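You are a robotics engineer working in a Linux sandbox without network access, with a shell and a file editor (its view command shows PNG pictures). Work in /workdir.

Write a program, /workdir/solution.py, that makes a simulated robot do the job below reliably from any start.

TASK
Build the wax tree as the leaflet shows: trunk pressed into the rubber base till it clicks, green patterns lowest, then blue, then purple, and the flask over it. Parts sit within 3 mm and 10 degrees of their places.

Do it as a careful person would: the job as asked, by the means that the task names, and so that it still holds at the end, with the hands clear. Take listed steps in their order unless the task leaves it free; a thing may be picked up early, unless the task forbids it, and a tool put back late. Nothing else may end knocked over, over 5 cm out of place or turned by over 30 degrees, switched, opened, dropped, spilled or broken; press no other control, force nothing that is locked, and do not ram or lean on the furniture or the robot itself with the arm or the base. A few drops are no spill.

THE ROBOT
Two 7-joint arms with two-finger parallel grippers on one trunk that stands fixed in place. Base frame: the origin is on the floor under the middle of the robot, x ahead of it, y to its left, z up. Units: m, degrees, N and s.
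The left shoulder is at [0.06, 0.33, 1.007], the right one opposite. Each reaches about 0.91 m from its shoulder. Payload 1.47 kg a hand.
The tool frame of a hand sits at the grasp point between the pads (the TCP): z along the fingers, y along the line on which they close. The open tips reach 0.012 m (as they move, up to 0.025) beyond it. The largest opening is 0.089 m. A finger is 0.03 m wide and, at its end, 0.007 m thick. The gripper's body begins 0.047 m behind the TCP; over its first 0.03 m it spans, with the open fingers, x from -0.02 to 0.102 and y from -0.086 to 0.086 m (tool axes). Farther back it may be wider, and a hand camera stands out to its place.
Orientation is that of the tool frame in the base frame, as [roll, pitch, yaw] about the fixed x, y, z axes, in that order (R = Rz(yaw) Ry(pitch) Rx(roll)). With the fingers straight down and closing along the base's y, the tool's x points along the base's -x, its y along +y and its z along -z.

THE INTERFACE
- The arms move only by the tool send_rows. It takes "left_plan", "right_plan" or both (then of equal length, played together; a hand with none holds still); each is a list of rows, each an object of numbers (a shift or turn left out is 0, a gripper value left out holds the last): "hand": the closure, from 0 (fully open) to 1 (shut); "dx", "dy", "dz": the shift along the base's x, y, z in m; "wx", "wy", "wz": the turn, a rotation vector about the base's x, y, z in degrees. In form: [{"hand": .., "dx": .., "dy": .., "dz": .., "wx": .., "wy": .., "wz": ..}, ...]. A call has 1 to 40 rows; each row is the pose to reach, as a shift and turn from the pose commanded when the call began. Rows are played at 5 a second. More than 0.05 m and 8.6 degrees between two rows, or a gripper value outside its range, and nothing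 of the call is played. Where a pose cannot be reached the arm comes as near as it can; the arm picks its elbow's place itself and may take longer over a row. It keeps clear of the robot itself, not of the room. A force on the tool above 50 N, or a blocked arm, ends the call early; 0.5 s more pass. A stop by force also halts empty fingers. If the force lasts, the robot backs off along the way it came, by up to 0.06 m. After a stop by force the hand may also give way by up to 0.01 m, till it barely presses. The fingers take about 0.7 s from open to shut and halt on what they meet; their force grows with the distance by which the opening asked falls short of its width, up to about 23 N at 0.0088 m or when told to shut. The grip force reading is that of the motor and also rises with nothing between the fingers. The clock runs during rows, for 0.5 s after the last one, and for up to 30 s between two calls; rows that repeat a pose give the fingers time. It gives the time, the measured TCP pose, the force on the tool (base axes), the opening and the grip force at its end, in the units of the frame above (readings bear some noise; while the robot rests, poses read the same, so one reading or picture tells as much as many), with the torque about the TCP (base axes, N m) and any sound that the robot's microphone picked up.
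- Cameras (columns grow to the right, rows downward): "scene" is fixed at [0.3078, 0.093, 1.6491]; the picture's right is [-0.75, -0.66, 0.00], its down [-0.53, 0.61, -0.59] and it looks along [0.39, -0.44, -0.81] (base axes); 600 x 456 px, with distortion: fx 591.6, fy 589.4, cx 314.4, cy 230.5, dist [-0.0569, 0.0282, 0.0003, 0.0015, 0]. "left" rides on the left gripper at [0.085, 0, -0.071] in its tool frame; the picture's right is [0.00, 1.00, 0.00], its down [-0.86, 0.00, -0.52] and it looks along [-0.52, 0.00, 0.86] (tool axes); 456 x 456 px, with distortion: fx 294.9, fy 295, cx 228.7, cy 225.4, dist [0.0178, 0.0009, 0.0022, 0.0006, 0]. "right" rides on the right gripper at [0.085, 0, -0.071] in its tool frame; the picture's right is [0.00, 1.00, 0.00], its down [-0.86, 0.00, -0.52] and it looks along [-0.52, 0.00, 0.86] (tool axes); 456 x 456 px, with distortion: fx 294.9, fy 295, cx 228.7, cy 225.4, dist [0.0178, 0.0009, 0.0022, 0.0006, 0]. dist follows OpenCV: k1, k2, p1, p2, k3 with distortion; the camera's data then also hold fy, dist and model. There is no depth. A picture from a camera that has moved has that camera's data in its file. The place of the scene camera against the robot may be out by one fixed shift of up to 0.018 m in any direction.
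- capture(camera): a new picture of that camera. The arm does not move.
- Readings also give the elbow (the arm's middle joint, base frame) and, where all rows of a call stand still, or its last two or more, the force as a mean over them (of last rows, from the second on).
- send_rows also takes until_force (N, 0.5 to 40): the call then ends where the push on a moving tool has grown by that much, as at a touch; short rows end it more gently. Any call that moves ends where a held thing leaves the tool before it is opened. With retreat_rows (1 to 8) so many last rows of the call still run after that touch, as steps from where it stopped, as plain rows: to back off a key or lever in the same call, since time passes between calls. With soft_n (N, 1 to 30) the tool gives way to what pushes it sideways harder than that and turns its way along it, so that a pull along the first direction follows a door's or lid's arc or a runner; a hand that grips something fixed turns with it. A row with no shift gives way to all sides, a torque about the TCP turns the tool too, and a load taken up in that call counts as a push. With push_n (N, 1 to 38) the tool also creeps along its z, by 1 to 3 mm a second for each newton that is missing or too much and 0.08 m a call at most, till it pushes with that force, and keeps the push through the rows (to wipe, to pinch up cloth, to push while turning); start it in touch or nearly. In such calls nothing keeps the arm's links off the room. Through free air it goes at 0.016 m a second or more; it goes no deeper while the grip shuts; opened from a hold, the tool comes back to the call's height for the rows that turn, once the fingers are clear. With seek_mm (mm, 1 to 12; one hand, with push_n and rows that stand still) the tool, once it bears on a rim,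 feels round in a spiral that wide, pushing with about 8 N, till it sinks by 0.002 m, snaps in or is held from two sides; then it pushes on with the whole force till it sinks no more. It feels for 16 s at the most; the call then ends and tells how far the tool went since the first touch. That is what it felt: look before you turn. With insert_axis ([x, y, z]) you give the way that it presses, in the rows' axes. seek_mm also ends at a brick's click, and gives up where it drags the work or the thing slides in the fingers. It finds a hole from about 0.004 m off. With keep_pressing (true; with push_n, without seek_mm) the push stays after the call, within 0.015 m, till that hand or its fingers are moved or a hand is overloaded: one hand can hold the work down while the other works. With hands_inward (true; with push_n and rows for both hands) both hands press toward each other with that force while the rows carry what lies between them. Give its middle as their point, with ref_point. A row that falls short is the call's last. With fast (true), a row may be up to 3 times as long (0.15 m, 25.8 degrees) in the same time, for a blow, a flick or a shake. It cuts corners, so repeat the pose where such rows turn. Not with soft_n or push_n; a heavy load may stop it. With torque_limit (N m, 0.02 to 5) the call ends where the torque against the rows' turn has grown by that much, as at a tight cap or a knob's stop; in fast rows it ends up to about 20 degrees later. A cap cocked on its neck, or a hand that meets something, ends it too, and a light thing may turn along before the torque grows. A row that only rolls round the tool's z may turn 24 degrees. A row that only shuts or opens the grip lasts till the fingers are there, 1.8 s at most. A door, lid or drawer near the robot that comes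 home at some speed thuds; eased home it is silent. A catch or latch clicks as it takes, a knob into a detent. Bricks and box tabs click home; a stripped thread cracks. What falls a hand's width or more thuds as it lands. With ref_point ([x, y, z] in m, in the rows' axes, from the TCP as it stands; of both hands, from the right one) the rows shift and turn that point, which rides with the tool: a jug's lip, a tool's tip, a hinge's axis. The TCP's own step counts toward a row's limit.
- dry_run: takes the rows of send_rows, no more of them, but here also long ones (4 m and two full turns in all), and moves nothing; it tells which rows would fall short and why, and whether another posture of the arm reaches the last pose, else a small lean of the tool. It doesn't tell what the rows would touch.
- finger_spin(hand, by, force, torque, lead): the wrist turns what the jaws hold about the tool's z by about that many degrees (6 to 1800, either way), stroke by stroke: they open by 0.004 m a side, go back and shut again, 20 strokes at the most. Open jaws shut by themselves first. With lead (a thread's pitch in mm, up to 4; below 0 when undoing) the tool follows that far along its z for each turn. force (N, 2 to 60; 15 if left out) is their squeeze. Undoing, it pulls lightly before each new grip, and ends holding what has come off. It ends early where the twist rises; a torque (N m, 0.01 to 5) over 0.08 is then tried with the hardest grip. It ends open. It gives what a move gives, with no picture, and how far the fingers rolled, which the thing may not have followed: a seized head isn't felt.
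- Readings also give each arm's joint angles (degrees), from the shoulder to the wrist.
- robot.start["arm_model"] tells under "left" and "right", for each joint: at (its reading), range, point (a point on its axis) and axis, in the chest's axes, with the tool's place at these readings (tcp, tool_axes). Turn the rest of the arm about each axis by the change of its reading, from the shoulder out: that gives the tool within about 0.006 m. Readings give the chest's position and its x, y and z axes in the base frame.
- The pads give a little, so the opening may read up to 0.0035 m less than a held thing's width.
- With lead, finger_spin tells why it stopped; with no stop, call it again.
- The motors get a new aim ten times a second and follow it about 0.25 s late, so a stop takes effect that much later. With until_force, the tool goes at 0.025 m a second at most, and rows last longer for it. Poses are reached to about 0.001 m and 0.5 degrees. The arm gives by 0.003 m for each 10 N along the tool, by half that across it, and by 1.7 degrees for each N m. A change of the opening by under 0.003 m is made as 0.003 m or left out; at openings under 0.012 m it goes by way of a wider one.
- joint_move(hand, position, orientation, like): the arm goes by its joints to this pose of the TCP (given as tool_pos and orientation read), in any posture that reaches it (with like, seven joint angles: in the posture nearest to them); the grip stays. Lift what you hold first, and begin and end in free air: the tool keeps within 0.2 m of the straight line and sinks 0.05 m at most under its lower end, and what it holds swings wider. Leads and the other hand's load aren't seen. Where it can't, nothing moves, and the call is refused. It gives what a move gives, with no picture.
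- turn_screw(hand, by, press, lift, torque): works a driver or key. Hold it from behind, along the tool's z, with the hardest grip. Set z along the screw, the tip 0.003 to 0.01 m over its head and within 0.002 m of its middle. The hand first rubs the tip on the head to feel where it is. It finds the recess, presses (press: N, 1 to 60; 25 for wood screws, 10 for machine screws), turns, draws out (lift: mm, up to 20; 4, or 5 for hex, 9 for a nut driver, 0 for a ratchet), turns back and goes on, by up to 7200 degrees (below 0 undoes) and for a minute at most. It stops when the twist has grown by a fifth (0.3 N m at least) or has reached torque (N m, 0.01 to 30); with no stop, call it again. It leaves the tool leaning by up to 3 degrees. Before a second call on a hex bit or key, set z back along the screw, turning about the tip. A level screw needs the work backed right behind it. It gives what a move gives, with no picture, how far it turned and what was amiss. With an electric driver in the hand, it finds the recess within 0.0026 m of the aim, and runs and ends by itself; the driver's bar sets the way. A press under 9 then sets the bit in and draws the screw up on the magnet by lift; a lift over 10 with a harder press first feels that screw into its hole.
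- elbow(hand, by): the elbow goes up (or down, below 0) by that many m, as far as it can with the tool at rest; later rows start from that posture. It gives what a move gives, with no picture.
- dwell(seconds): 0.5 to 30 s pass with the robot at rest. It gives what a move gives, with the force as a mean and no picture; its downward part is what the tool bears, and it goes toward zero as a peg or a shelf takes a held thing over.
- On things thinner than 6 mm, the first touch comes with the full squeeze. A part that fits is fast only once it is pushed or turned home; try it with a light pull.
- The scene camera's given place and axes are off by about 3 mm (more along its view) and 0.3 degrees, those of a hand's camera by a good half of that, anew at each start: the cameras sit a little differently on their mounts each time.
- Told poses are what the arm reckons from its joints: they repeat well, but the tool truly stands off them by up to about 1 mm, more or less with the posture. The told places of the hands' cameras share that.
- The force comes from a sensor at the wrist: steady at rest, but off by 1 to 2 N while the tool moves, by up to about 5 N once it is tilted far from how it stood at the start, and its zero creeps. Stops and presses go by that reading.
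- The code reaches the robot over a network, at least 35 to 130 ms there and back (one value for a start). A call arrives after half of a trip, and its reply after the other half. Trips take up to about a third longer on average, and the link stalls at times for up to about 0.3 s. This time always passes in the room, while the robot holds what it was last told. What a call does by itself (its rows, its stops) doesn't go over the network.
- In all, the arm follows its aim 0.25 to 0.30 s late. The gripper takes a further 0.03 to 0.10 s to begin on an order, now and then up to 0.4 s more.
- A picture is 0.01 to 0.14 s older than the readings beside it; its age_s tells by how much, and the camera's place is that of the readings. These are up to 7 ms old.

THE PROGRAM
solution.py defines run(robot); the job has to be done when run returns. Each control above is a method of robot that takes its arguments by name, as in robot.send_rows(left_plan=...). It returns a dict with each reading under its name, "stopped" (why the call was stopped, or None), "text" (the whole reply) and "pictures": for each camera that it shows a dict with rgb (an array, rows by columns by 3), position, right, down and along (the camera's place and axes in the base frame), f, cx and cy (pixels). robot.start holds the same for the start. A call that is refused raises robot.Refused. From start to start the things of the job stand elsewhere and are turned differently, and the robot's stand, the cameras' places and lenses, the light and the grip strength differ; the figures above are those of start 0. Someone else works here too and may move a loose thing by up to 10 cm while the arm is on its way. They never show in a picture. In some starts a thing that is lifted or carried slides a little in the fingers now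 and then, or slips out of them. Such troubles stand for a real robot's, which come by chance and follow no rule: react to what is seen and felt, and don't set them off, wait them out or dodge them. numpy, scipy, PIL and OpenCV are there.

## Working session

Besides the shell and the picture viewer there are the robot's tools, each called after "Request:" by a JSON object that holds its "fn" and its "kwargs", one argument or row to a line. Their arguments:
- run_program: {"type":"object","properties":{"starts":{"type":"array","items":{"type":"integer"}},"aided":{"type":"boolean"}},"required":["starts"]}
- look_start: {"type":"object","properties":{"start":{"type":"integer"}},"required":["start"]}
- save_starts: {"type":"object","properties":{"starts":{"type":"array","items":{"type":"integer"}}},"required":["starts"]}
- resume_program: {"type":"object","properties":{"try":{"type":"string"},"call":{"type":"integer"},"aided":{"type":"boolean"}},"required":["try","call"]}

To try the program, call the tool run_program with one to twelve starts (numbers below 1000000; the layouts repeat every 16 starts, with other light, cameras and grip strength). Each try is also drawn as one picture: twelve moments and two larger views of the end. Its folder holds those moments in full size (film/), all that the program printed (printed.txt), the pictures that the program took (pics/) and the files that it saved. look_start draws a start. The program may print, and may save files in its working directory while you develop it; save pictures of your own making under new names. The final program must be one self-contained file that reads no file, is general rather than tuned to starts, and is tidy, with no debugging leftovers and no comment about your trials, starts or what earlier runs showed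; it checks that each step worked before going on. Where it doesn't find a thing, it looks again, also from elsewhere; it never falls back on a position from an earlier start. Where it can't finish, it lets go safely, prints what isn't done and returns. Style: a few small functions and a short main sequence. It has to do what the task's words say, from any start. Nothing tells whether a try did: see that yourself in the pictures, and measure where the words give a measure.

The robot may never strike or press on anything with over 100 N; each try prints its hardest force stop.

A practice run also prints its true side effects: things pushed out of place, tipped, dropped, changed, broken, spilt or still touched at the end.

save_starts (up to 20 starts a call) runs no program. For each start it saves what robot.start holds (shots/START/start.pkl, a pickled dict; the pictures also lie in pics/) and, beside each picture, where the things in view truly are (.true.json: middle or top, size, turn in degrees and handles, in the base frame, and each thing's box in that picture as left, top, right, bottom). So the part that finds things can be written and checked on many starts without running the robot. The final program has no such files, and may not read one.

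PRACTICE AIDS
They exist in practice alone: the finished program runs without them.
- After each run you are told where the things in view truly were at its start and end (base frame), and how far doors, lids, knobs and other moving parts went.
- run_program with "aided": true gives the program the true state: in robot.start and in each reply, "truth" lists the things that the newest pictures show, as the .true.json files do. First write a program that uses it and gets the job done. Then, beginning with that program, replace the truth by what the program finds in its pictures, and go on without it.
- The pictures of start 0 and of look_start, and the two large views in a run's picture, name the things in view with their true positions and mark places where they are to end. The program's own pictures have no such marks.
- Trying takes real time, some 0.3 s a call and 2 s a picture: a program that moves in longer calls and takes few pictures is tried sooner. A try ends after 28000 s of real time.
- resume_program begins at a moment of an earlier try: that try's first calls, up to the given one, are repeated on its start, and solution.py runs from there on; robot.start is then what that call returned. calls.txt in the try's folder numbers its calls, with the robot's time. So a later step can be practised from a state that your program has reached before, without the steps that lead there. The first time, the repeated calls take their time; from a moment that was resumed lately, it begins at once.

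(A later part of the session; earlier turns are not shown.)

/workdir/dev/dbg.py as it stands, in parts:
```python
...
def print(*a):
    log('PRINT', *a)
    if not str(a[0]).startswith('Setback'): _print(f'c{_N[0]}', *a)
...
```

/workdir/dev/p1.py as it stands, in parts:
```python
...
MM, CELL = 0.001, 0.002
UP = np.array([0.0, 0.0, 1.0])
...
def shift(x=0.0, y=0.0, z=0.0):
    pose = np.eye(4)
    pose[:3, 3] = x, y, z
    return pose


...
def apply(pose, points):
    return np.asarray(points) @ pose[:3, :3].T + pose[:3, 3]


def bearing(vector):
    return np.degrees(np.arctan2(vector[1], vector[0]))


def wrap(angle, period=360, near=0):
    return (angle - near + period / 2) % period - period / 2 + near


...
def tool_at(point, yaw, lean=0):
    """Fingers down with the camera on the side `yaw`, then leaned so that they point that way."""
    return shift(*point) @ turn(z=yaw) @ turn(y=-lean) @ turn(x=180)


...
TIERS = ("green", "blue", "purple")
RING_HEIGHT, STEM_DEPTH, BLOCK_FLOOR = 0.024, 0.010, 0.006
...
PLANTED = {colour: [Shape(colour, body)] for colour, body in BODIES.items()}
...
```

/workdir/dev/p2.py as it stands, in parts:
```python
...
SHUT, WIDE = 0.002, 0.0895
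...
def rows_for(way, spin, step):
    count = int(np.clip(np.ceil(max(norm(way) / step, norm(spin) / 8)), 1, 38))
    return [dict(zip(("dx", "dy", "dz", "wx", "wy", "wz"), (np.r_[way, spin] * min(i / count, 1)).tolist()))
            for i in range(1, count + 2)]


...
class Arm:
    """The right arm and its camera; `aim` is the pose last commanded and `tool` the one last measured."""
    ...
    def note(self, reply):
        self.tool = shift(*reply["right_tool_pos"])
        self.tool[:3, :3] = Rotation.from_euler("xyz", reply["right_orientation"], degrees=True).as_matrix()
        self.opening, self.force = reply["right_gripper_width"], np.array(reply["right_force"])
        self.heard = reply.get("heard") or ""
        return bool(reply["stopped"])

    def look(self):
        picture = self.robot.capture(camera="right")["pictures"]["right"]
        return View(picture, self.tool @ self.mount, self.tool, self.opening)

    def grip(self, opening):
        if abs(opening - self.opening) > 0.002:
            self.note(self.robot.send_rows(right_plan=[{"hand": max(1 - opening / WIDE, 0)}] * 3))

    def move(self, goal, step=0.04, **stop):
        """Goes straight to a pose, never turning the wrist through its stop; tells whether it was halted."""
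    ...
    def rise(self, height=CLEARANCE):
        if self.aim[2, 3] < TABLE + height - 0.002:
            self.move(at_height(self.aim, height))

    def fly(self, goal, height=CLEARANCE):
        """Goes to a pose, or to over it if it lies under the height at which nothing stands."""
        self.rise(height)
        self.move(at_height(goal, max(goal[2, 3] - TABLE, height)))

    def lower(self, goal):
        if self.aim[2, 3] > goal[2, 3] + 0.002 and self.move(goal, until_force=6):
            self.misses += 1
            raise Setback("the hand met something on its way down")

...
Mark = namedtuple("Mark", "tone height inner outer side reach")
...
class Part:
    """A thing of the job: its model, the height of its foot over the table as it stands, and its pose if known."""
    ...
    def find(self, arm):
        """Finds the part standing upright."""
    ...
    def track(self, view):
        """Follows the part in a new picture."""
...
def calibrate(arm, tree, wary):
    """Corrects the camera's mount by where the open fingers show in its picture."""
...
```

```bash
cd /workdir/dev && sed -n '421,$p' p2.py; cat rig.py dbg.py mk.sh
```

```text
    take(arm, tree, lambda pose: top_grip(pose @ turn(z=45 + 90 * k), period, -angle / 2), 0.025, lift=0.13)
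    spot = SHOULDER + (place(arm.aim) - SHOULDER) * min(1, 0.655 / stretch(place(arm.aim)))
    arm.move(tool_at((*spot[:2], arm.aim[2, 3]), bearing(arm.aim[:, 0]) + angle))
    arm.move(shift(z=-0.008) @ arm.aim, MM, until_force=3)
    tree.pose = upright(arm.tool @ tree.in_hand)
    let_go(arm)


def present_socket(arm, tree, tier, empty):
    """Chooses an empty socket, and turns the tree if the hand can't get at it.

    Top-tier patterns crowd the trunk's grip, so the last turn comes after the first of them and serves the rest.
    """
    yaws = {k: wrap(swivel(-(tree.pose @ socket(tier, k))[:, 2], place(tree.pose))) for k in empty}
    first = min(empty, key=lambda k: ((k - 1) % 4 in empty, abs(wrap(yaws[k] + 70))))
    if tier < 2:
        handy = [k for k in empty if -85 < yaws[k] < 30]
        if handy:
            return handy[0]
        turn_tree(arm, tree, wrap(-68 - yaws[first]))
    elif len(empty) == 4:
        return max((k for k in empty if abs(yaws[k]) < 91), key=lambda k: abs(yaws[k]))
    elif len(empty) == 3 and abs(yaws[first] + 90) > 6:
        turn_tree(arm, tree, wrap(-90 - yaws[first]), first - 1, 180)
    return first


def take_pattern(arm, tree, pattern):
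    """Takes a standing pattern by its faces, which turns it square to the fingers."""
    def grip_for(pose, side, lean):
        yaw = wrap(bearing(pose[:, 0]), 180, side)
        return tool_at(apply(pose, UP * RING_HEIGHT), yaw, lean) @ shift(-0.003, 0, -0.021)

    pattern.pose, pattern.views = at_height(upright(pattern.pose), BLOCK_FLOOR), []
    pattern.model, pattern.slack = PLANTED[pattern.mark.tone], [5, 5, 0, 1, 1, 10]
    side = wrap(bearing(pattern.pose[:, 0]), 180, 70)
    grips = list(product((side, wrap(side + 180)), (-10, 0, -20)))
    side, lean = arm.choose(grips, lambda grip: (grip_for(pattern.pose, *grip), 0.06), surroundings(tree, pattern))
    take(arm, pattern, lambda pose: grip_for(pose, side, lean), 0.025)
    middle = apply(pattern.in_hand, UP * RING_HEIGHT) * [1, 0, 1]
    pattern.in_hand = shift(*middle) @ turn(y=180 - lean) @ shift(z=-RING_HEIGHT)
    pattern.model = PATTERN[pattern.mark.tone]


def replant(arm, tree, pattern, emptied):
    """Stands a fallen pattern in one of the block's holes that were emptied and still show as empty."""
    hole = Part("hole", STEM_HOLE, BLOCK_FLOOR, pattern.mark, [3, 3, 0, 0, 0, 0])
    seats = []
    if emptied:
        view = arm.peer(place(emptied[-1]), 0.16).hide(solids_of(pattern.model, pattern.pose), 0)
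        for pose, score in (fit([view], STEM_HOLE, upright(pose), hole.slack, (4, 3, 2)) for pose in emptied):
            seats += [pose @ turn(z=yaw) for yaw in range(0, 360, 10) if score > 0.85]
    stand_up(arm, tree, pattern, BLOCK, hole, seats)


def add_pattern(tier, emptied, arm, tree, wary):
    empty, colour = empty_sockets(arm, tree, tier), TIERS[tier]
    if not empty:
        return True
    seat = socket(tier, present_socket(arm, tree, tier, empty))
    pattern = Part(f"{colour} pattern", (PATTERN if wary else PLANTED)[colour], BLOCK_FLOOR,
                   Mark(colour, RING_HEIGHT, 2, 17, -0.2, 0.79), [2, 2, 2, 5, 5, 5], crown(tree, tier + 1))
    (pattern.examine if wary else pattern.find)(arm)
    if tilt(pattern.pose) > 25:
        return replant(arm, tree, pattern, emptied)
    take_pattern(arm, tree, pattern)
    emptied.append(pattern.pose)
    insert(arm, pattern, SOCKET, tree, seat)
    let_go(arm, -arm.aim[:3, 2])


def rim_grip(pose):
    yaw = bearing(place(pose) - SHOULDER) - 10
    return tool_at(place(pose) + apply(turn(z=yaw), (0, 0.049, FLASK_HEIGHT - 0.017)), yaw, 40) @ shift(z=-0.014)


def set_flask(arm, tree, wary):
    if tree.pose is None:
        tree.find(arm)
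    tree.pose, tree.slack = at_height(tree.pose, PEG_FLOOR), [3, 3, 0, 0, 0, 0]
    flask = Part("flask", FLASK_RIM, 0, Mark("steel", FLASK_HEIGHT, 45, 54, -0.6, 0.95), [5, 5, 2, 0, 0, 0],
                 solids_of(BASE, tree.pose))
    flask.find(arm)
    take(arm, flask, rim_grip, 0.04, UP * 0.06, 0.4)
    flask.model = FLASK
    # The inner finger comes down between two patterns of the top tier.
    yaw = wrap(bearing(tree.pose[:, 0]), 90, -35) + bearing(flask.pose[:, 0]) - bearing(arm.tool[:, 0])
    seat = shift(z=BASE_FLOOR - PEG_FLOOR) @ turn(z=yaw - bearing(tree.pose[:, 0]))
    insert(arm, flask, SKIRT, tree, seat)
    let_go(arm)
    pose, score = fit([arm.peer(place(tree.pose), 0.22)], FLASK_RIM, tree.pose @ seat, [5, 5, 5, 0, 0, 0])
    if score < 0.7 or norm(place(pose) - place(tree.pose @ seat)) > 0.005:
        raise Setback("the flask doesn't sit in the base")
    return True


def persist(step, arm, tree):
    """Repeats a step till its goal is reached; after a setback, what the hand holds goes back where it came from."""
    setbacks = 0
    for _ in range(30):
        try:
            if step(arm, tree, setbacks > 0):
                return True
        except (Setback, arm.robot.Refused) as setback:
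            print(f"Setback: {setback}")
            if arm.taken_at is not None and arm.opening > SHUT:
                with suppress(Setback):
                    set_down(arm, arm.taken_at)
            arm.taken_at = None
            arm.rise()
            setbacks += 1
            if setbacks == 10:
                break
    return False


def run(robot):
    aside = np.subtract((0.36, 0.36, 1.1), robot.start["left_tool_pos"])
    robot.send_rows(left_plan=rows_for(aside, np.zeros(3), 0.04))
    arm, emptied = Arm(robot), []
    tree = Part("base", BASE, PEG_FLOOR, Mark("black", 0.008, 53, 63, -0.4, 0.85), [4, 4, 2, 0.4, 0.4, 6])
    steps = [("calibrating the camera", calibrate), ("pressing in the trunk", set_trunk),
             *[(f"setting the {colour} patterns", partial(add_pattern, tier, emptied))
               for tier, colour in enumerate(TIERS)],
             ("putting the flask over the tree", set_flask)]
    for done, (_, step) in enumerate(steps):
        if not persist(step, arm, tree):
            print("Not done:", ", ".join(name for name, _ in steps[done:]))
            return
    print("The wax tree is built.")


# ================= test rig: lets parts fall on the way (development builds only)
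RIG = dict(p=1.0, trunk=0, flask=0, stop=2, seed=1)
_S = dict(armed=True, placed=0, rng=None, dropped=set())
_insert = insert
class _Stop(Exception): pass
def _rig_insert(arm, part, joint, host, seat=np.eye(4)):
    if _S['rng'] is None: _S['rng'] = np.random.default_rng([RIG['seed'], int(abs(arm.robot.start['pictures']['right']['f'] * 1e4)), int(abs(arm.robot.start['right_tool_pos'][1] * 1e5))])
    rng = _S['rng']; kind = part.name.split()[-1]
    go = _S['armed'] and rng.random() < RIG['p'] if joint is SOCKET else kind in RIG and kind not in _S['dropped'] and RIG[kind]
    if go:
        _S['dropped'].add(kind); _S['armed'] = joint is not SOCKET
        h = 0.14 + norm(place(part.in_hand)); arm.rise(h)
        goal = at_height(host.pose @ seat @ shift(z=joint.standoff) @ inv(part.in_hand), h)
        spin = turn_of(goal @ inv(arm.aim)) * (abs(bearing(goal[:, 0]) - bearing(arm.aim[:, 0])) < 150)
        rows = rows_for(place(goal) - place(arm.aim), spin, 0.04); rows += rows[-1:] * 3
        i = int(rng.integers(0, len(rows) - 4)); rows = rows[:i + 4]; rows[i] = dict(rows[i], hand=1 - (arm.opening + .012) / WIDE)
        arm.note(arm.robot.send_rows(right_plan=rows)); arm.aim = arm.tool; arm.grip(0)
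        log('DROP', part.name, (place(arm.tool) * 1000).round())
        raise Setback('rig drop')
    _insert(arm, part, joint, host, seat)
    if joint is SOCKET: _S['armed'] = True; _S['placed'] += 1
insert = _rig_insert
_add = add_pattern
def add_pattern(*a):
    if _S['placed'] >= RIG['stop']: raise _Stop()
    return _add(*a)


# ================= debug tail (development builds only)
import pickle, time, traceback, sys
np.set_printoptions(precision=2, suppress=True, linewidth=200)
_LOG = []; _V = []; _N = [0]
def six(T): return np.r_[place(T) * 1000, turn_of(T)]
def log(*a): _LOG.append(f'c{_N[0]} ' + ' '.join(' '.join(str(x).split()) for x in a))
class _R:
    def __init__(s, r): s.r = r; s.start = r.start; s.Refused = r.Refused; s.last = None
    def __getattr__(s, n):
        def f(**k):
            _N[0] += 1; r = s.last = getattr(s.r, n)(**k); st = r.get('stopped') or ''
            if (st and 'as was asked' not in st) or r.get('heard'): log('  !', n, st[:120], r.get('heard'))
            return r
        return f
_look = Arm.look
def look(s):
    v = _look(s); r = s.robot.last; v.id = len(_V)
    _V.append(dict(picture=r['pictures']['right'], tool=s.tool, aim=s.aim, mount=s.mount, opening=s.opening, truth=r.get('truth'), fits=[], call=_N[0]))
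    _V[-1]['picture'] = dict(_V[-1]['picture'], rgb=cv2.imencode('.png', _V[-1]['picture']['rgb'])[1])
    return v
Arm.look = look
_move = Arm.move
def move(s, goal, *a, **k):
    fr = sys._getframe(1); h = None
    try: h = _move(s, goal, *a, **k)
    finally:
        log('  mv', fr.f_code.co_name, (place(goal) * 1000).round(1), 'yaw', round(bearing(goal[:, 0])), 'lean', round(np.degrees(np.arcsin(goal[2, 0]))), k.get('until_force', ''), 'HALT' if h else '', 'off', ((place(s.tool) - place(goal)) * 1000).round(1), 'f', s.force, 'w', s.opening, np.round(s.robot.last['right_joint angles']).astype(int))
    if fr.f_code.co_name == 'insert' and k and (h or a[0] < .002):
        L = fr.f_locals; log('PUSH', L['part'].name.split()[0], L['host'].name, 'nudge', L['nudge'] * 1000, 'felt', six(inv(L['host'].pose @ L['seat']) @ s.tool @ L['held'])[:3].round(1), 'farther %.3f' % L['farther'], 'hand', six(inv(L['part'].in_hand) @ L['held']).round(1))
    return h
Arm.move = move
_fit = fit
def fit(views, model, guess, slack, *a, **k):
    pose, q = _fit(views, model, guess, slack, *a, **k)
    if not _Q: _note(views, model, guess, pose, q)
    return pose, q
_Q = []
def _note(views, model, guess, pose, q):
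    for view in views: _V[view.id]['fits'].append(([tuple(m) for m in model], guess, pose, q))
    log('fit', sys._getframe(2).f_code.co_name, 'v' + ','.join(str(v.id) for v in views), '+'.join(m.tone for m in model), 'q %.2f' % q, 'at', (place(pose) * 1000).round(1), 'yaw %.1f head %.0f tilt %.1f ax %.2f' % (bearing(pose[:, 0]), bearing(pose[:, 2]), tilt(pose), abs(pose[2, 1])), 'd', six(inv(guess) @ pose).round(1))
_best = best_fit
def best_fit(views, model, guesses, slack, **k):
    _Q.append(1); guesses = list(guesses); pose, q = _best(views, model, guesses, slack, **k); _Q.pop()
    _note(views, model, guesses[0], pose, q)
    return pose, q
_choose = Arm.choose
def choose(s, choices, hand_for, obstacles):
    b = _choose(s, choices, hand_for, obstacles); t, o = hand_for(b)
    log('CHOOSE', sys._getframe(1).f_code.co_name, 'yaw %.0f lean %.0f open %.0f reach %.0f room %.1f misses %d' % (bearing(t[:, 0]), np.degrees(np.arcsin(t[2, 0])), o * 1000, spare_reach(shift(z=.03) @ t) * 1000, spare_room(t, o, obstacles) * 1000, s.misses))
    return b
Arm.choose = choose
_print = print
def print(*a):
    log('PRINT', *a)
    if not str(a[0]).startswith('Setback'): _print(f'c{_N[0]}', *a)
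_run = run
def run(robot):
    t0 = time.time()
    try: _run(_R(robot))
    except Exception as e: log('EXC', traceback.format_exc()); print('EXC', repr(e))
    print('pics', len(_V), 'setbacks', sum('Setback' in l for l in _LOG), 'real s', round(time.time() - t0))
    open('log.txt', 'w').write('\n'.join(_LOG) + '\n')
    for i in range(0, len(_V), 10): pickle.dump(_V[i:i + 10], open(f'views{i // 10:02d}.pkl', 'wb'))
#!/bin/sh
# mk.sh [final|extra.py]
cd /workdir/dev
if [ "$1" = final ]; then cat p1.py p2.py > ../solution.py; else cat p1.py p2.py $1 dbg.py > ../solution.py; fi
python -c "import ast;ast.parse(open('/workdir/solution.py').read())"
```

```bash
cd /workdir/runs && for s in 0 1 2 3 4 5; do echo "== $s"; grep -E "DROP|CHOOSE (stand_up|lay_out)|fit examine|  ! |PRINT|EXC" 012_start$s/log.txt | cut -c1-150 | head -24; done
```

```text
== 0
c57 DROP green pattern [ 621. -360. 925.]
c57 PRINT Setback: rig drop
c71 fit examine v12,13,14,15 green q 0.84 at [ 638.8 -236.8 748.1] yaw -57.8 head -78 tilt 2.2 ax 0.01 d [ 11.9 1.2 24.8 46.2 -80.1 -43.5]
c119 fit examine v22,23,24,25 green q 0.84 at [ 593.1 -165.7 748.2] yaw -57.4 head -60 tilt 3.9 ax 0.00 d [ 11.8 1.8 24.2 46. -78.3 -42.7]
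c131 DROP green pattern [ 655. -341. 926.]
c131 PRINT Setback: rig drop
c145 fit examine v29,30,31,32 green q 0.91 at [ 656.8 -308.2 743.8] yaw -47.8 head -48 tilt 70.4 ax 0.00 d [ 16.2 15.2 10.1 47.4 -18.4 -8.1]
c150 CHOOSE stand_up yaw 102 lean 0 open 58 reach 105 room 1.0 misses 0
c158 CHOOSE lay_out yaw -118 lean 30 open 16 reach 126 room 23.7 misses 0
c180 fit examine v38,39,40,41 green q 0.98 at [ 558. -347.6 743.7] yaw 60.8 head 62 tilt 69.8 ax 0.00 d [ 16.3 -17. 14.3 -61. -18.4 10.6]
c185 CHOOSE stand_up yaw 62 lean 0 open 31 reach 208 room 11.6 misses 0
c193 CHOOSE lay_out yaw 90 lean -30 open 16 reach 87 room 38.2 misses 0
c214 fit examine v47,48,49,50 green q 0.96 at [ 564.1 -117.2 743.6] yaw 88.1 head 90 tilt 71.2 ax 0.01 d [ 16.4 -19.2 23.8 -89.1 -15.2 14.3]
c219 CHOOSE stand_up yaw 90 lean -30 open 31 reach 93 room 11.5 misses 0
c227 CHOOSE stand_up yaw 10 lean 40 open 16 reach 288 room 12.1 misses 0
c230 PRINT Setback: the hole is no longer where it was
c250 fit examine v57,58,59,60 green q 0.96 at [ 563.3 -115.8 743.1] yaw 87.4 head 89 tilt 69.9 ax 0.01 d [ 16.9 -18.8 22.8 -88.3 -16.3 15.1]
c255 CHOOSE stand_up yaw 89 lean -30 open 31 reach 91 room 11.5 misses 0
c263 CHOOSE stand_up yaw 11 lean 40 open 16 reach 287 room 11.1 misses 0
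c266 PRINT Setback: the hole is no longer where it was
c286 fit examine v67,68,69,70 green q 0.95 at [ 563.2 -115.2 742.6] yaw 86.4 head 89 tilt 69.6 ax 0.02 d [ 17.4 -19.2 22.8 -88. -16.8 15.1]
c291 CHOOSE stand_up yaw 89 lean -30 open 31 reach 90 room 11.4 misses 0
c299 CHOOSE stand_up yaw 11 lean 39 open 16 reach 285 room 11.8 misses 0
c302 PRINT Setback: the hole is no longer where it was
== 1
c58 DROP green pattern [ 641. -281. 924.]
c58 PRINT Setback: rig drop
c72 fit examine v12,13,14,15 green q 0.66 at [ 586.7 -261.9 747.4] yaw 77.9 head 74 tilt 2.1 ax 0.00 d [ 12.6 -1.4 25.2 -61. -72.9 59. ]
c119 fit examine v22,23,24,25 green q 0.75 at [ 593.8 -221.6 746.5] yaw 81.6 head 95 tilt 4.9 ax 0.02 d [ 13.5 -2.6 25.5 -65.9 -70.1 59.3]
c131 DROP green pattern [ 688. -323. 925.]
c131 PRINT Setback: rig drop
c145 fit examine v29,30,31,32 green q 0.79 at [ 607.1 -138.5 746.4] yaw 83.1 head 99 tilt 4.4 ax 0.02 d [ 13.6 -2.2 25.7 -66.9 -70. 60.6]
c165 EXC Traceback (most recent call last): File "solution.py", line 938, in run try: _run(_R(robot)) ~~~~^^^^^^^^^^^ File "solution.py", line 846, in
c165 PRINT EXC _Stop()
c165 PRINT pics 36 setbacks 2 real s 359
== 2
c58 DROP green pattern [ 653. -388. 925.]
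c58 PRINT Setback: rig drop
c72 fit examine v12,13,14,15 green q 0.89 at [ 562.2 -152.5 747.8] yaw 71.8 head 73 tilt 8.5 ax 0.00 d [ 12.2 -3.4 24.2 -58.8 -69.9 50.5]
c111 fit examine v22,23,24,25 green q 0.87 at [589.1 -66.2 747.6] yaw 71.6 head -107 tilt 7.2 ax 0.00 d [ 12.4 2.4 25.9 -52.6 -82.8 60. ]
c123 DROP green pattern [ 640. -196. 925.]
c123 PRINT Setback: rig drop
c137 fit examine v29,30,31,32 green q 0.86 at [ 575. -112.1 747.3] yaw 72.3 head 73 tilt 7.0 ax 0.00 d [ 12.7 -3.4 24.3 -58.7 -71. 51.8]
c156 EXC Traceback (most recent call last): File "solution.py", line 938, in run try: _run(_R(robot)) ~~~~^^^^^^^^^^^ File "solution.py", line 846, in
c156 PRINT EXC _Stop()
c156 PRINT pics 36 setbacks 2 real s 333
== 3
c57 DROP green pattern [ 616. -340. 926.]
c57 PRINT Setback: rig drop
c71 fit examine v12,13,14,15 green q 0.87 at [ 580.6 -114.8 747.1] yaw 94.4 head 101 tilt 5.5 ax 0.01 d [ 12.9 -1.9 25.5 -75.6 -63.7 68. ]
c118 fit examine v22,23,24,25 green q 0.90 at [ 588. -234.1 747. ] yaw 93.9 head -89 tilt 9.5 ax 0.01 d [ 13. 4.1 25.1 -67.5 -74.5 79.1]
c130 DROP green pattern [ 646. -319. 926.]
c130 PRINT Setback: rig drop
c144 fit examine v29,30,31,32 green q 0.99 at [ 601.7 -289.9 741.4] yaw -33.9 head -34 tilt 69.5 ax 0.00 d [ 18.6 11.4 6.7 33.9 -20. -6. ]
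c149 CHOOSE stand_up yaw 116 lean 0 open 31 reach 156 room 3.8 misses 0
c157 CHOOSE lay_out yaw -119 lean 30 open 16 reach 158 room 12.0 misses 0
c161 PRINT Setback: a part slipped out of the fingers
c176 fit examine v38,39,40,41 green q 0.98 at [ 533.5 -341.9 742.4] yaw 59.9 head 61 tilt 69.4 ax 0.01 d [ 17.6 -18.5 13. -60.3 -18.8 10.6]
c181 CHOOSE stand_up yaw 61 lean 0 open 31 reach 232 room 11.5 misses 0
c189 CHOOSE lay_out yaw 130 lean -30 open 16 reach 76 room 32.0 misses 0
c210 fit examine v47,48,49,50 green q 1.00 at [666.2 -50.6 756.5] yaw -48.9 head 129 tilt 106.4 ax 0.01 d [ 3.5 -14.6 36.1 -128.4 8.2 -18.8]
c215 CHOOSE stand_up yaw -110 lean 0 open 58 reach 56 room 8.4 misses 0
c223 CHOOSE lay_out yaw -146 lean -30 open 16 reach 326 room 28.3 misses 0
c244 fit examine v56,57,58,59 green q 1.00 at [ 530.1 -329.9 742.6] yaw 33.5 head 35 tilt 70.2 ax 0.01 d [ 17.4 -12.2 6.3 -34.1 -19.3 5.7]
c249 CHOOSE stand_up yaw 35 lean 0 open 31 reach 228 room 9.6 misses 0
c257 CHOOSE lay_out yaw 130 lean -30 open 16 reach 74 room 33.5 misses 0
c278 fit examine v65,66,67,68 green q 0.99 at [670.2 -54.7 741.3] yaw 128.1 head 129 tilt 69.1 ax 0.00 d [ 18.7 -15. 35.8 -126.8 -11.4 23.3]
c283 CHOOSE stand_up yaw 129 lean -30 open 31 reach 70 room 11.6 misses 0
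c291 CHOOSE stand_up yaw 23 lean 39 open 16 reach 308 room 11.8 misses 0
c296 PRINT Setback: the hole is no longer where it was
c317 fit examine v76,77,78,79 green q 0.99 at [670.8 -54.3 741.4] yaw 126.5 head 128 tilt 69.4 ax 0.01 d [ 18.6 -15.8 36.2 -126.2 -11.8 22.6]
== 4
c57 DROP green pattern [ 609. -228. 925.]
c57 PRINT Setback: rig drop
c71 fit examine v12,13,14,15 green q 0.81 at [ 583.5 -156.5 747.7] yaw 78.7 head 84 tilt 5.3 ax 0.01 d [ 12.3 -1.5 24.5 -63.3 -70.3 57.1]
c124 fit examine v23,24,25,26 green q 0.86 at [ 575.5 -193.8 747.5] yaw 78.4 head -104 tilt 4.8 ax 0.00 d [ 12.5 2.5 25.5 -58.7 -78.3 63.7]
c136 DROP green pattern [ 672. -317. 924.]
c136 PRINT Setback: rig drop
c150 fit examine v30,31,32,33 green q 0.96 at [ 545.7 -246. 742.6] yaw 32.0 head 33 tilt 69.1 ax 0.00 d [ 17.4 -10.8 6.7 -32.3 -20.4 5.7]
c155 CHOOSE stand_up yaw 33 lean 0 open 31 reach 203 room 11.6 misses 0
c163 PRINT Setback: the fingers didn't get the green pattern
c178 fit examine v39,40,41,42 green q 0.97 at [ 607.9 -356.8 742.7] yaw 65.7 head 67 tilt 68.8 ax 0.01 d [ 17.3 -18.3 15.7 -66.1 -19. 12. ]
c183 CHOOSE stand_up yaw -23 lean 30 open 58 reach 271 room 6.2 misses 1
c191 CHOOSE lay_out yaw -116 lean -30 open 21 reach 272 room 31.8 misses 0
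c212 fit examine v48,49,50,51 green q 0.99 at [ 545.7 -246.3 742.5] yaw 32.5 head 33 tilt 69.0 ax 0.00 d [ 17.5 -10.9 6.3 -32.6 -20.4 5.9]
c217 CHOOSE stand_up yaw 33 lean 0 open 31 reach 203 room 11.6 misses 0
c225 PRINT Setback: the fingers didn't get the green pattern
c240 fit examine v57,58,59,60 green q 0.80 at [600.4 -75. 747.5] yaw 78.6 head 79 tilt 7.8 ax 0.00 d [ 12.5 -2.5 24.4 -63.9 -68.1 55.7]
c260 EXC Traceback (most recent call last): File "solution.py", line 938, in run try: _run(_R(robot)) ~~~~^^^^^^^^^^^ File "solution.py", line 846, in
c260 PRINT EXC _Stop()
c260 PRINT pics 64 setbacks 4 real s 500
== 5
c58 DROP green pattern [ 640. -380. 925.]
c58 PRINT Setback: rig drop
c72 fit examine v12,13,14,15 green q 0.89 at [ 654.5 -197. 747. ] yaw 123.2 head 129 tilt 2.8 ax 0.00 d [ 13. -1. 25.9 -95. -49. 90.2]
c120 fit examine v22,23,24,25 green q 0.89 at [ 606.8 -125.3 747.2] yaw 123.5 head -54 tilt 2.2 ax 0.00 d [ 12.8 1.3 24.6 -91.5 -51.1 95.2]
c132 DROP green pattern [ 645. -258. 926.]
c132 PRINT Setback: rig drop
c146 fit examine v29,30,31,32 green q 0.99 at [ 562.4 -189.8 743.1] yaw -2.9 head -0 tilt 70.8 ax 0.01 d [ 16.9 0.2 2.5 0.6 -19.2 -0.9]
c151 CHOOSE stand_up yaw -0 lean 0 open 31 reach 174 room 11.5 misses 0
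c159 CHOOSE lay_out yaw 130 lean -30 open 16 reach 266 room 54.3 misses 0
c180 fit examine v38,39,40,41 green q 1.00 at [ 589.5 -306.6 758.1] yaw 130.7 head 130 tilt 107.7 ax 0.00 d [ 1.9 -14.4 35.7 10.5 148.4 68.8]
c185 CHOOSE stand_up yaw 40 lean 30 open 58 reach 296 room 5.8 misses 0
c193 CHOOSE lay_out yaw -60 lean -30 open 20 reach 162 room 4.9 misses 0
c214 fit examine v47,48,49,50 green q 0.89 at [ 630.7 -161.1 747.7] yaw 123.2 head 158 tilt 0.5 ax 0.00 d [ 12.3 0.6 25.2 -93.4 -50.3 92.5]
c234 EXC Traceback (most recent call last): File "solution.py", line 938, in run try: _run(_R(robot)) ~~~~^^^^^^^^^^^ File "solution.py", line 846, in
c234 PRINT EXC _Stop()
c234 PRINT pics 54 setbacks 2 real s 517
```

```bash
cd /workdir/runs; grep -H " ! " 012_start*/log.txt | cut -c1-200 | grep -v snap | head -30; echo; grep -E "^c(18[3-9]|19[0-6]) " 012_start4/log.txt | cut -c1-190; echo; grep -E "^c(18[5-9]|19[0-8]) " 012_start5/log.txt | cut -c1-190; ls 012_start4; cat 012_start4/printed.txt | tail -20
```

```text
012_start0/log.txt:c56 ! send_rows  thud
012_start0/log.txt:c130 ! send_rows  thud
012_start1/log.txt:c57 ! send_rows  thud
012_start1/log.txt:c130 ! send_rows  thud
012_start2/log.txt:c57 ! send_rows  thud
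012_start2/log.txt:c122 ! send_rows  thud
012_start3/log.txt:c56 ! send_rows  thud
012_start3/log.txt:c129 ! send_rows  thud
012_start3/log.txt:c161 ! send_rows stopped in row 3 (right hand): the held thing left the tool; the commanded pose is now the measured one None
012_start4/log.txt:c56 ! send_rows  thud
012_start4/log.txt:c135 ! send_rows  thud
012_start4/log.txt:c190 ! send_rows  crack
012_start5/log.txt:c57 ! send_rows  thud
012_start5/log.txt:c131 ! send_rows  thud
012_start5/log.txt:c192 ! send_rows stopped in row 1 (right hand): the held thing left the tool; the commanded pose is now the measured one crack

c183 CHOOSE stand_up yaw -23 lean 30 open 58 reach 271 room 6.2 misses 1
c184 mv fly [ 585.9 -323.1 925. ] yaw -23 lean 30   off [-0.3 -0.6 -0.2] f [-0.2 -0.3 0.8] w 0.0884 [-12 0 14 134 -35 22 55]
c186 mv lower [ 585.9 -323.1 820.2] yaw -23 lean 30 6  off [ 0. -1.1 0.2] f [ 0. -0.2 0.8] w 0.0575 [ -8 15 6 132 -70 12 87]
c187 fit track v40,41,42,45 green q 0.94 at [ 608. -356.9 742.3] yaw 62.9 head 67 tilt 68.4 ax 0.02 d [ 0.4 -0.2 -0.2 -0.1 -0.3 -1. ]
c188 mv take [ 591. -325.4 810.4] yaw -23 lean 30   off [-0.1 -0.4 -0.1] f [ 0. -0.1 0.3] w 0.0575 [ -7 18 5 130 -72 12 89]
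c189 mv take [ 611.3 -334. 772.3] yaw -23 lean 30 5  off [ 0.4 -0.5 0.5] f [ 0. -0.1 0.3] w 0.0575 [ -7 26 4 123 -82 11 98]
c190 ! send_rows  crack
c191 mv take [ 586. -323.3 819.9] yaw -23 lean 30   off [-0.4 -0.6 -0.2] f [ 0.1 -0.3 0.6] w 0.0129 [ -9 15 7 132 -70 13 87]
c191 CHOOSE lay_out yaw -116 lean -30 open 21 reach 272 room 31.8 misses 0
c192 mv rise [ 586. -323.3 904. ] yaw -23 lean 30   off [-0.1 0.1 0.2] f [ 0. -0.2 0.4] w 0.0129 [-14 3 15 134 -41 19 60]
c193 mv fly [ 552. -306. 904.] yaw -116 lean -30   off [ 0. -0.5 0.2] f [-0.5 0.5 1.2] w 0.0129 [-20 4 14 128 40 45 81]
c194 mv set_down [ 552. -306. 784.] yaw -116 lean -30 6  off [-0.3 -0.2 0.2] f [-0.4 0.5 1.3] w 0.0129 [-19 20 16 130 51 30 66]
c195 mv set_down [ 552. -306. 761.] yaw -116 lean -30 3 HALT off [-0.1 -1.1 8.9] f [-0.4 0.3 1.8] w 0.0129 [-22 22 18 130 51 28 65]

c185 CHOOSE stand_up yaw 40 lean 30 open 58 reach 296 room 5.8 misses 0
c186 mv fly [ 549.2 -310.7 925. ] yaw 40 lean 30   off [-0.2 0. -0.6] f [-0.1 -0.5 -0.2] w 0.0884 [ 5 -4 -7 137 40 31 -75]
c188 mv lower [ 549.2 -310.7 819.6] yaw 40 lean 30 6  off [-0.2 0.3 -0.5] f [ 0. -0.4 -0.3] w 0.0578 [ 5 10 -4 137 67 21 -101]
c189 fit track v39,40,41,44 green q 0.99 at [ 589.6 -306.6 757.9] yaw 132.8 head 130 tilt 107.1 ax 0.01 d [-0.2 0. -0. -0. 0.5 -0.6]
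c190 mv take [ 553.4 -307.2 810.1] yaw 40 lean 30   off [ 0.5 0.1 -0.1] f [ 0. -0.4 -0.2] w 0.0578 [ 5 13 -3 135 69 20 -102]
c191 mv take [ 570.2 -292.9 772. ] yaw 40 lean 30 5  off [0.5 0.1 0.5] f [ 0. -0.6 -0.2] w 0.0578 [ 4 21 0 130 78 18 -110]
c192 ! send_rows stopped in row 1 (right hand): the held thing left the tool; the commanded pose is now the measured one crack
c193 mv take [ 549.2 -310.7 819.6] yaw 40 lean 30   off [0.6 0.3 0.5] f [ 0. -0.4 -0.2] w 0.0125 [ 4 10 -4 137 66 21 -100]
c193 CHOOSE lay_out yaw -60 lean -30 open 20 reach 162 room 4.9 misses 0
c194 mv rise [ 549.2 -310.7 904. ] yaw 40 lean 30   off [ 0.5 -0.4 0.9] f [ 0. -0.6 -0.4] w 0.0125 [ 5 -2 -7 138 44 28 -79]
c195 mv fly [ 552. -212. 904.] yaw -60 lean -30   off [ 0.5 -0.1 0.8] f [ 0.2 -0.6 -0.2] w 0.0125 [ 8 21 -6 102 29 75 49]
c196 mv set_down [ 552. -212. 784.] yaw -60 lean -30 6  off [-0.1 0.1 0.7] f [ 0.1 -0.6 -0.2] w 0.0125 [ 7 32 -5 106 33 62 41]
c197 mv set_down [ 552. -212. 761.] yaw -60 lean -30 3 HALT off [0.1 0.1 8.6] f [ 0.1 -0.5 0.1] w 0.0125 [ 7 34 -4 106 34 60 40]
calls.txt
film
film.png
log.txt
pics
printed.txt
solution.py
views00.pkl
views01.pkl
views02.pkl
views03.pkl
views04.pkl
views05.pkl
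views06.pkl
c260 EXC _Stop()
c260 pics 64 setbacks 4 real s 500
```

```bash
cd /workdir/dev && cat show.py dv.py | head -80; grep -nE "^c(19[6-9]|20[0-9]|21[0-2]) fit" ../runs/012_start4/log.txt | cut -c1-150
```

```text
# show.py run cols scale size ids... ; id may be N, N:cx,cy, or -N... 'r' suffix = raw
from dv import *
run,cols,sc,size=sys.argv[1],int(sys.argv[2]),int(sys.argv[3]),int(sys.argv[4]); ims=[]
for a in sys.argv[5:]:
    if '_' in a: run=a; continue
    raw='r' in a; a=a.replace('r',''); c=(228,228) if size>300 else (228,222)
    if ':' in a: a,c=a.split(':'); c=list(map(int,c.split(',')))
    r=rec(run,int(a)); v=vw(r); items=[] if raw else [([Shape(*m) for m in M],T) for M,g,T,q in r['fits']]
    im=draw(v,items,sc,(c[0]-size//2,c[1]-size//2,c[0]+size//2,c[1]+size//2)).copy(); cv2.putText(im,run[4:]+' v'+a,(5,18),0,.6,(0,0,255),2); ims.append(im)
grid(ims,cols)
import pickle,json,glob,sys
sys.path.insert(0,'/workdir/dev')
from p1 import *
np.set_printoptions(precision=2,suppress=True,linewidth=170)
def tool_of(r,side='right'):
    T=shift(*r[side+'_tool_pos']); T[:3,:3]=Rotation.from_euler('xyz',r[side+'_orientation'],degrees=True).as_matrix(); return T
MOUNT=shift(.085,0,-.071); _a=np.radians(31.1); MOUNT[:3,:3]=np.c_[[0,1,0],[-np.cos(_a),0,-np.sin(_a)],[-np.sin(_a),0,np.cos(_a)]]
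def mk(p,w=.089,fix=np.eye(4)):
    tool=camera_pose(p)@inv(MOUNT); return View(p,tool@fix@MOUNT,tool,w)
def ld(f,w=.089,fix=np.eye(4)):
    return mk(pickle.load(open('/workdir/runs/'+f+'.pkl','rb'))['pictures']['right'],w,fix)
def draw(v,items,sc=3,crop=None,size=None):
    a=cv2.resize((255*(np.clip(v.rgb[:,:,::-1],0,255)/255)**.7).astype(np.uint8),None,fx=sc,fy=sc,interpolation=cv2.INTER_CUBIC); al=[]
    for model,pose in items:
        for sh in model:
            P,N,E,s=v.edges(sh,pose,2); px=v.project(apply(pose,P)); al.append(px)
            for p,e,k in zip(px,E,s):
                cv2.circle(a,tuple(((p+.5)*sc-.5).round().astype(int).tolist()),1,(0,255,255) if k>.5 and norm(p-e)<1 else (255,255,0),-1)
    if size:
        al=np.vstack(al); c=np.clip((al.min(0)+al.max(0))/2 if len(al) else np.array([228,228]),size/2,456-size/2).astype(int); crop=(c[0]-size//2,c[1]-size//2,c[0]+size//2,c[1]+size//2)
    if crop: a=a[crop[1]*sc:crop[3]*sc,crop[0]*sc:crop[2]*sc]
    return a
def grid(ims,cols,out='/workdir/v/m.png'):
    H=max(a.shape[0] for a in ims); W=max(a.shape[1] for a in ims)
    ims=[cv2.copyMakeBorder(a,0,H-a.shape[0],0,W-a.shape[1],0) for a in ims]
    while len(ims)%cols: ims.append(ims[0]*0)
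    cv2.imwrite(out,np.vstack([np.hstack(ims[i:i+cols]) for i in range(0,len(ims),cols)]))
def six(T): return np.r_[place(T)*1000,turn_of(T)]
LAY={int(k):v for k,v in json.load(open('/workdir/dev/layouts.json')).items()}
def tru(s,n): return [shift(*t['centre'][:2],t['foot_top_z'][0])@turn(z=t['yaw']) for t in LAY[s%16] if n in t['name']]
_C={}
def rec(run,i):
    f=f'/workdir/runs/{run}/views{i//10:02d}.pkl'
    if f not in _C: _C[f]=pickle.load(open(f,'rb'))
    return _C[f][i%10]
def recs(run):
    return [r for f in sorted(glob.glob(f'/workdir/runs/{run}/views*.pkl')) for r in pickle.load(open(f,'rb'))]
def vw(r):
    return View(dict(r['picture'],rgb=cv2.imdecode(r['picture']['rgb'],1)),r['tool']@r['mount'],r['tool'],r['opening'])
NAMES={'green':'band','blue':'signet','purple':'bezel'}; HALF={'green':.017,'blue':.0185,'purple':.01975}
def things(r,n):
    T=r['truth'] or []; T=T['things'] if isinstance(T,dict) else T
    return [t for t in T if n in t['name']]
177:c201 fit track v46 red+black q 0.81 at [ 689.2 -375.1 752.6] yaw -118.0 head -136 tilt 0.2 ax 0.00 d [0.1 0.1 0. 0.1 0.2 0.3]
183:c212 fit examine v48,49,50,51 green q 0.99 at [ 545.7 -246.3 742.5] yaw 32.5 head 33 tilt 69.0 ax 0.00 d [ 17.5 -10.9 6.3 -32.6 -20.4 5.9]
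```

```bash
cd /workdir/dev && python show.py 012_start4 3 1 456 45r 48r 49r 50r 51r 47r
```

```text
(no output)
```

View /workdir/v/m.png

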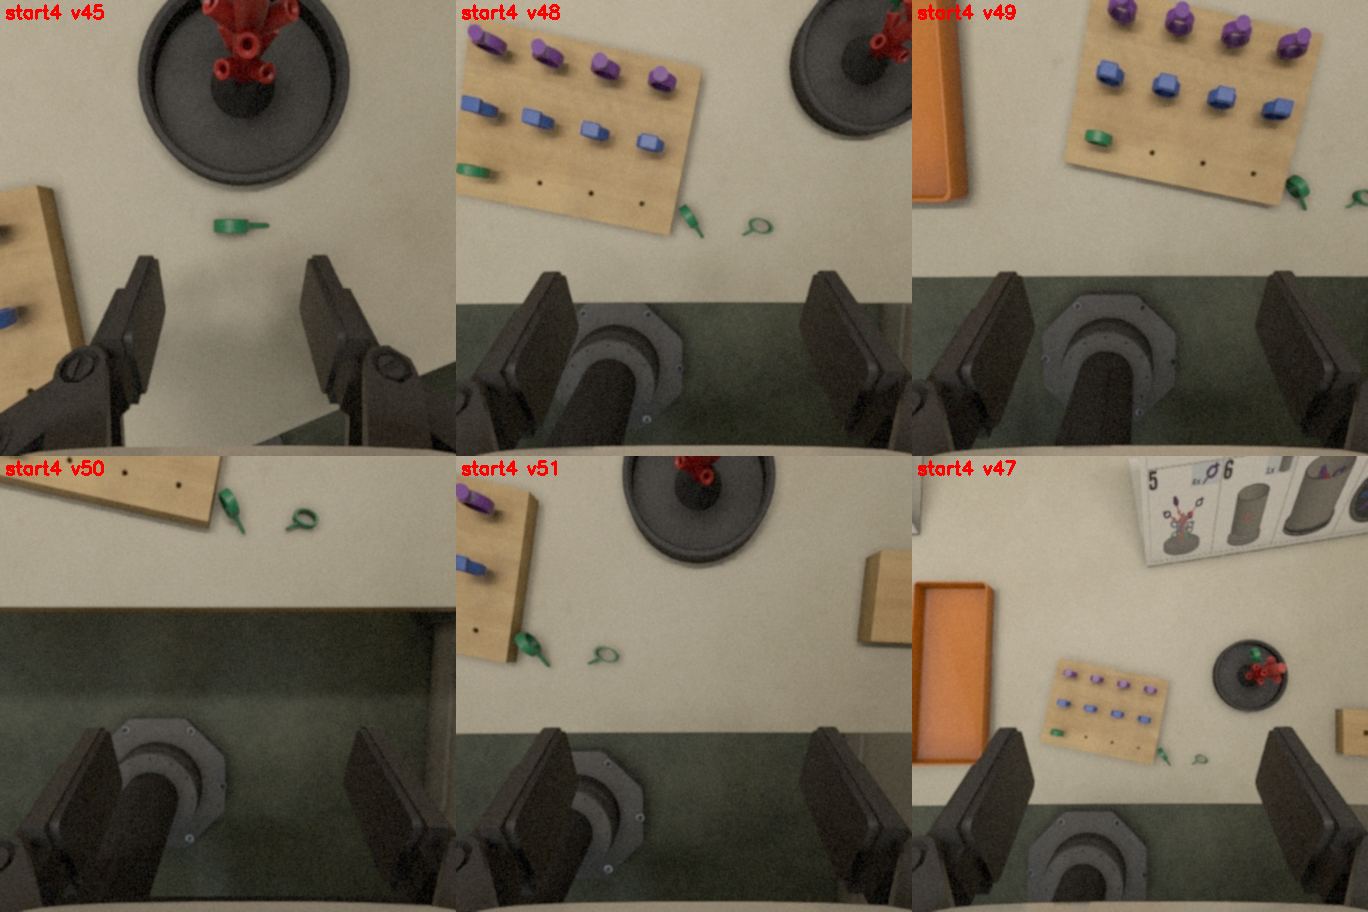

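```bash
cd /workdir/dev && python show.py 012_start4 3 5 90 48r:290,225 50r:290,65 51r:135,200; cat ../runs/012_start4/calls.txt | sed -n 186,192p | cut -c1-400
```

```text
186 296.3 s send_rows
187 296.4 s capture
188 297.4 s send_rows
189 301.2 s send_rows
190 302.8 s send_rows
191 306.4 s send_rows
192 307.9 s send_rows
```

View /workdir/v/m.png

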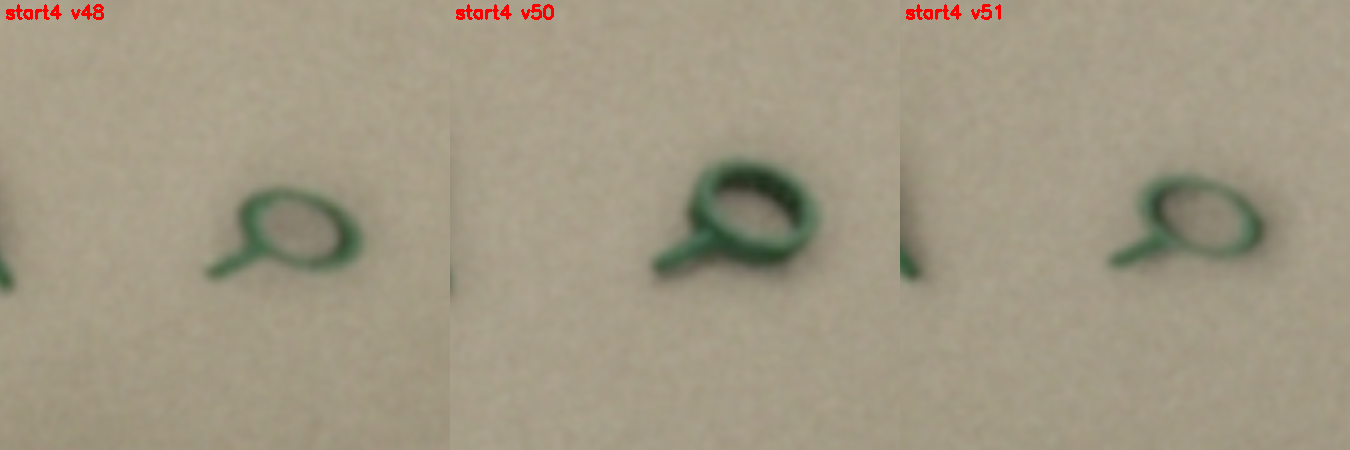

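```bash
cd /workdir/dev && cat > ex_crush.py <<'EOF'


def run(robot):
    aside = np.subtract((0.36, 0.36, 1.1), robot.start["left_tool_pos"])
    robot.send_rows(left_plan=rows_for(aside, np.zeros(3), 0.04))
    arm = Arm(robot); calibrate(arm, None, False)
    def cmd(w):
        r = robot.send_rows(right_plan=[{"hand": 1 - w * MM / WIDE}] * 3); arm.note(r); return r
    out = []
    for w in (31, 21, 26, 20, 26, 19, 26, 16):
        r = cmd(w); out.append((w, round(arm.opening * 1000, 1), r['right_grasp_force']))
    print('empty', out)
    for colour in TIERS:
        p = Part(f"{colour} pattern", PLANTED[colour], BLOCK_FLOOR, Mark(colour, RING_HEIGHT, 2, 17, -0.2, 0.79), [5, 5, 0, 1, 1, 10])
        p.find(arm)
        g = lambda pose: tool_at(apply(pose, UP * RING_HEIGHT), wrap(bearing(pose[:, 1]), 180), 0) @ shift(0, 0, -0.0213)
        arm.fly(g(p.pose)); arm.grip(0.031); arm.lower(shift(z=.03) @ g(p.pose)); p.track(arm.look())
        arm.move(shift(z=.025) @ g(p.pose)); arm.move(g(p.pose), 0.003, until_force=5)
        out = []
        for w in (22, 21.5, 21, 20.6, 20.2, 19.8, 19.4, 19, 18.5, 18, 17, 16, 14, 12):
            r = cmd(w); out.append(f"{w}:{arm.opening * 1000:.1f}/{r['right_grasp_force']}{arm.heard}")
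            if arm.heard: break
            cmd(27)
        print(colour, ' '.join(out))
        cmd(31); arm.rise()
EOF
./mk.sh ex_crush.py
```

```text
(no output)
```

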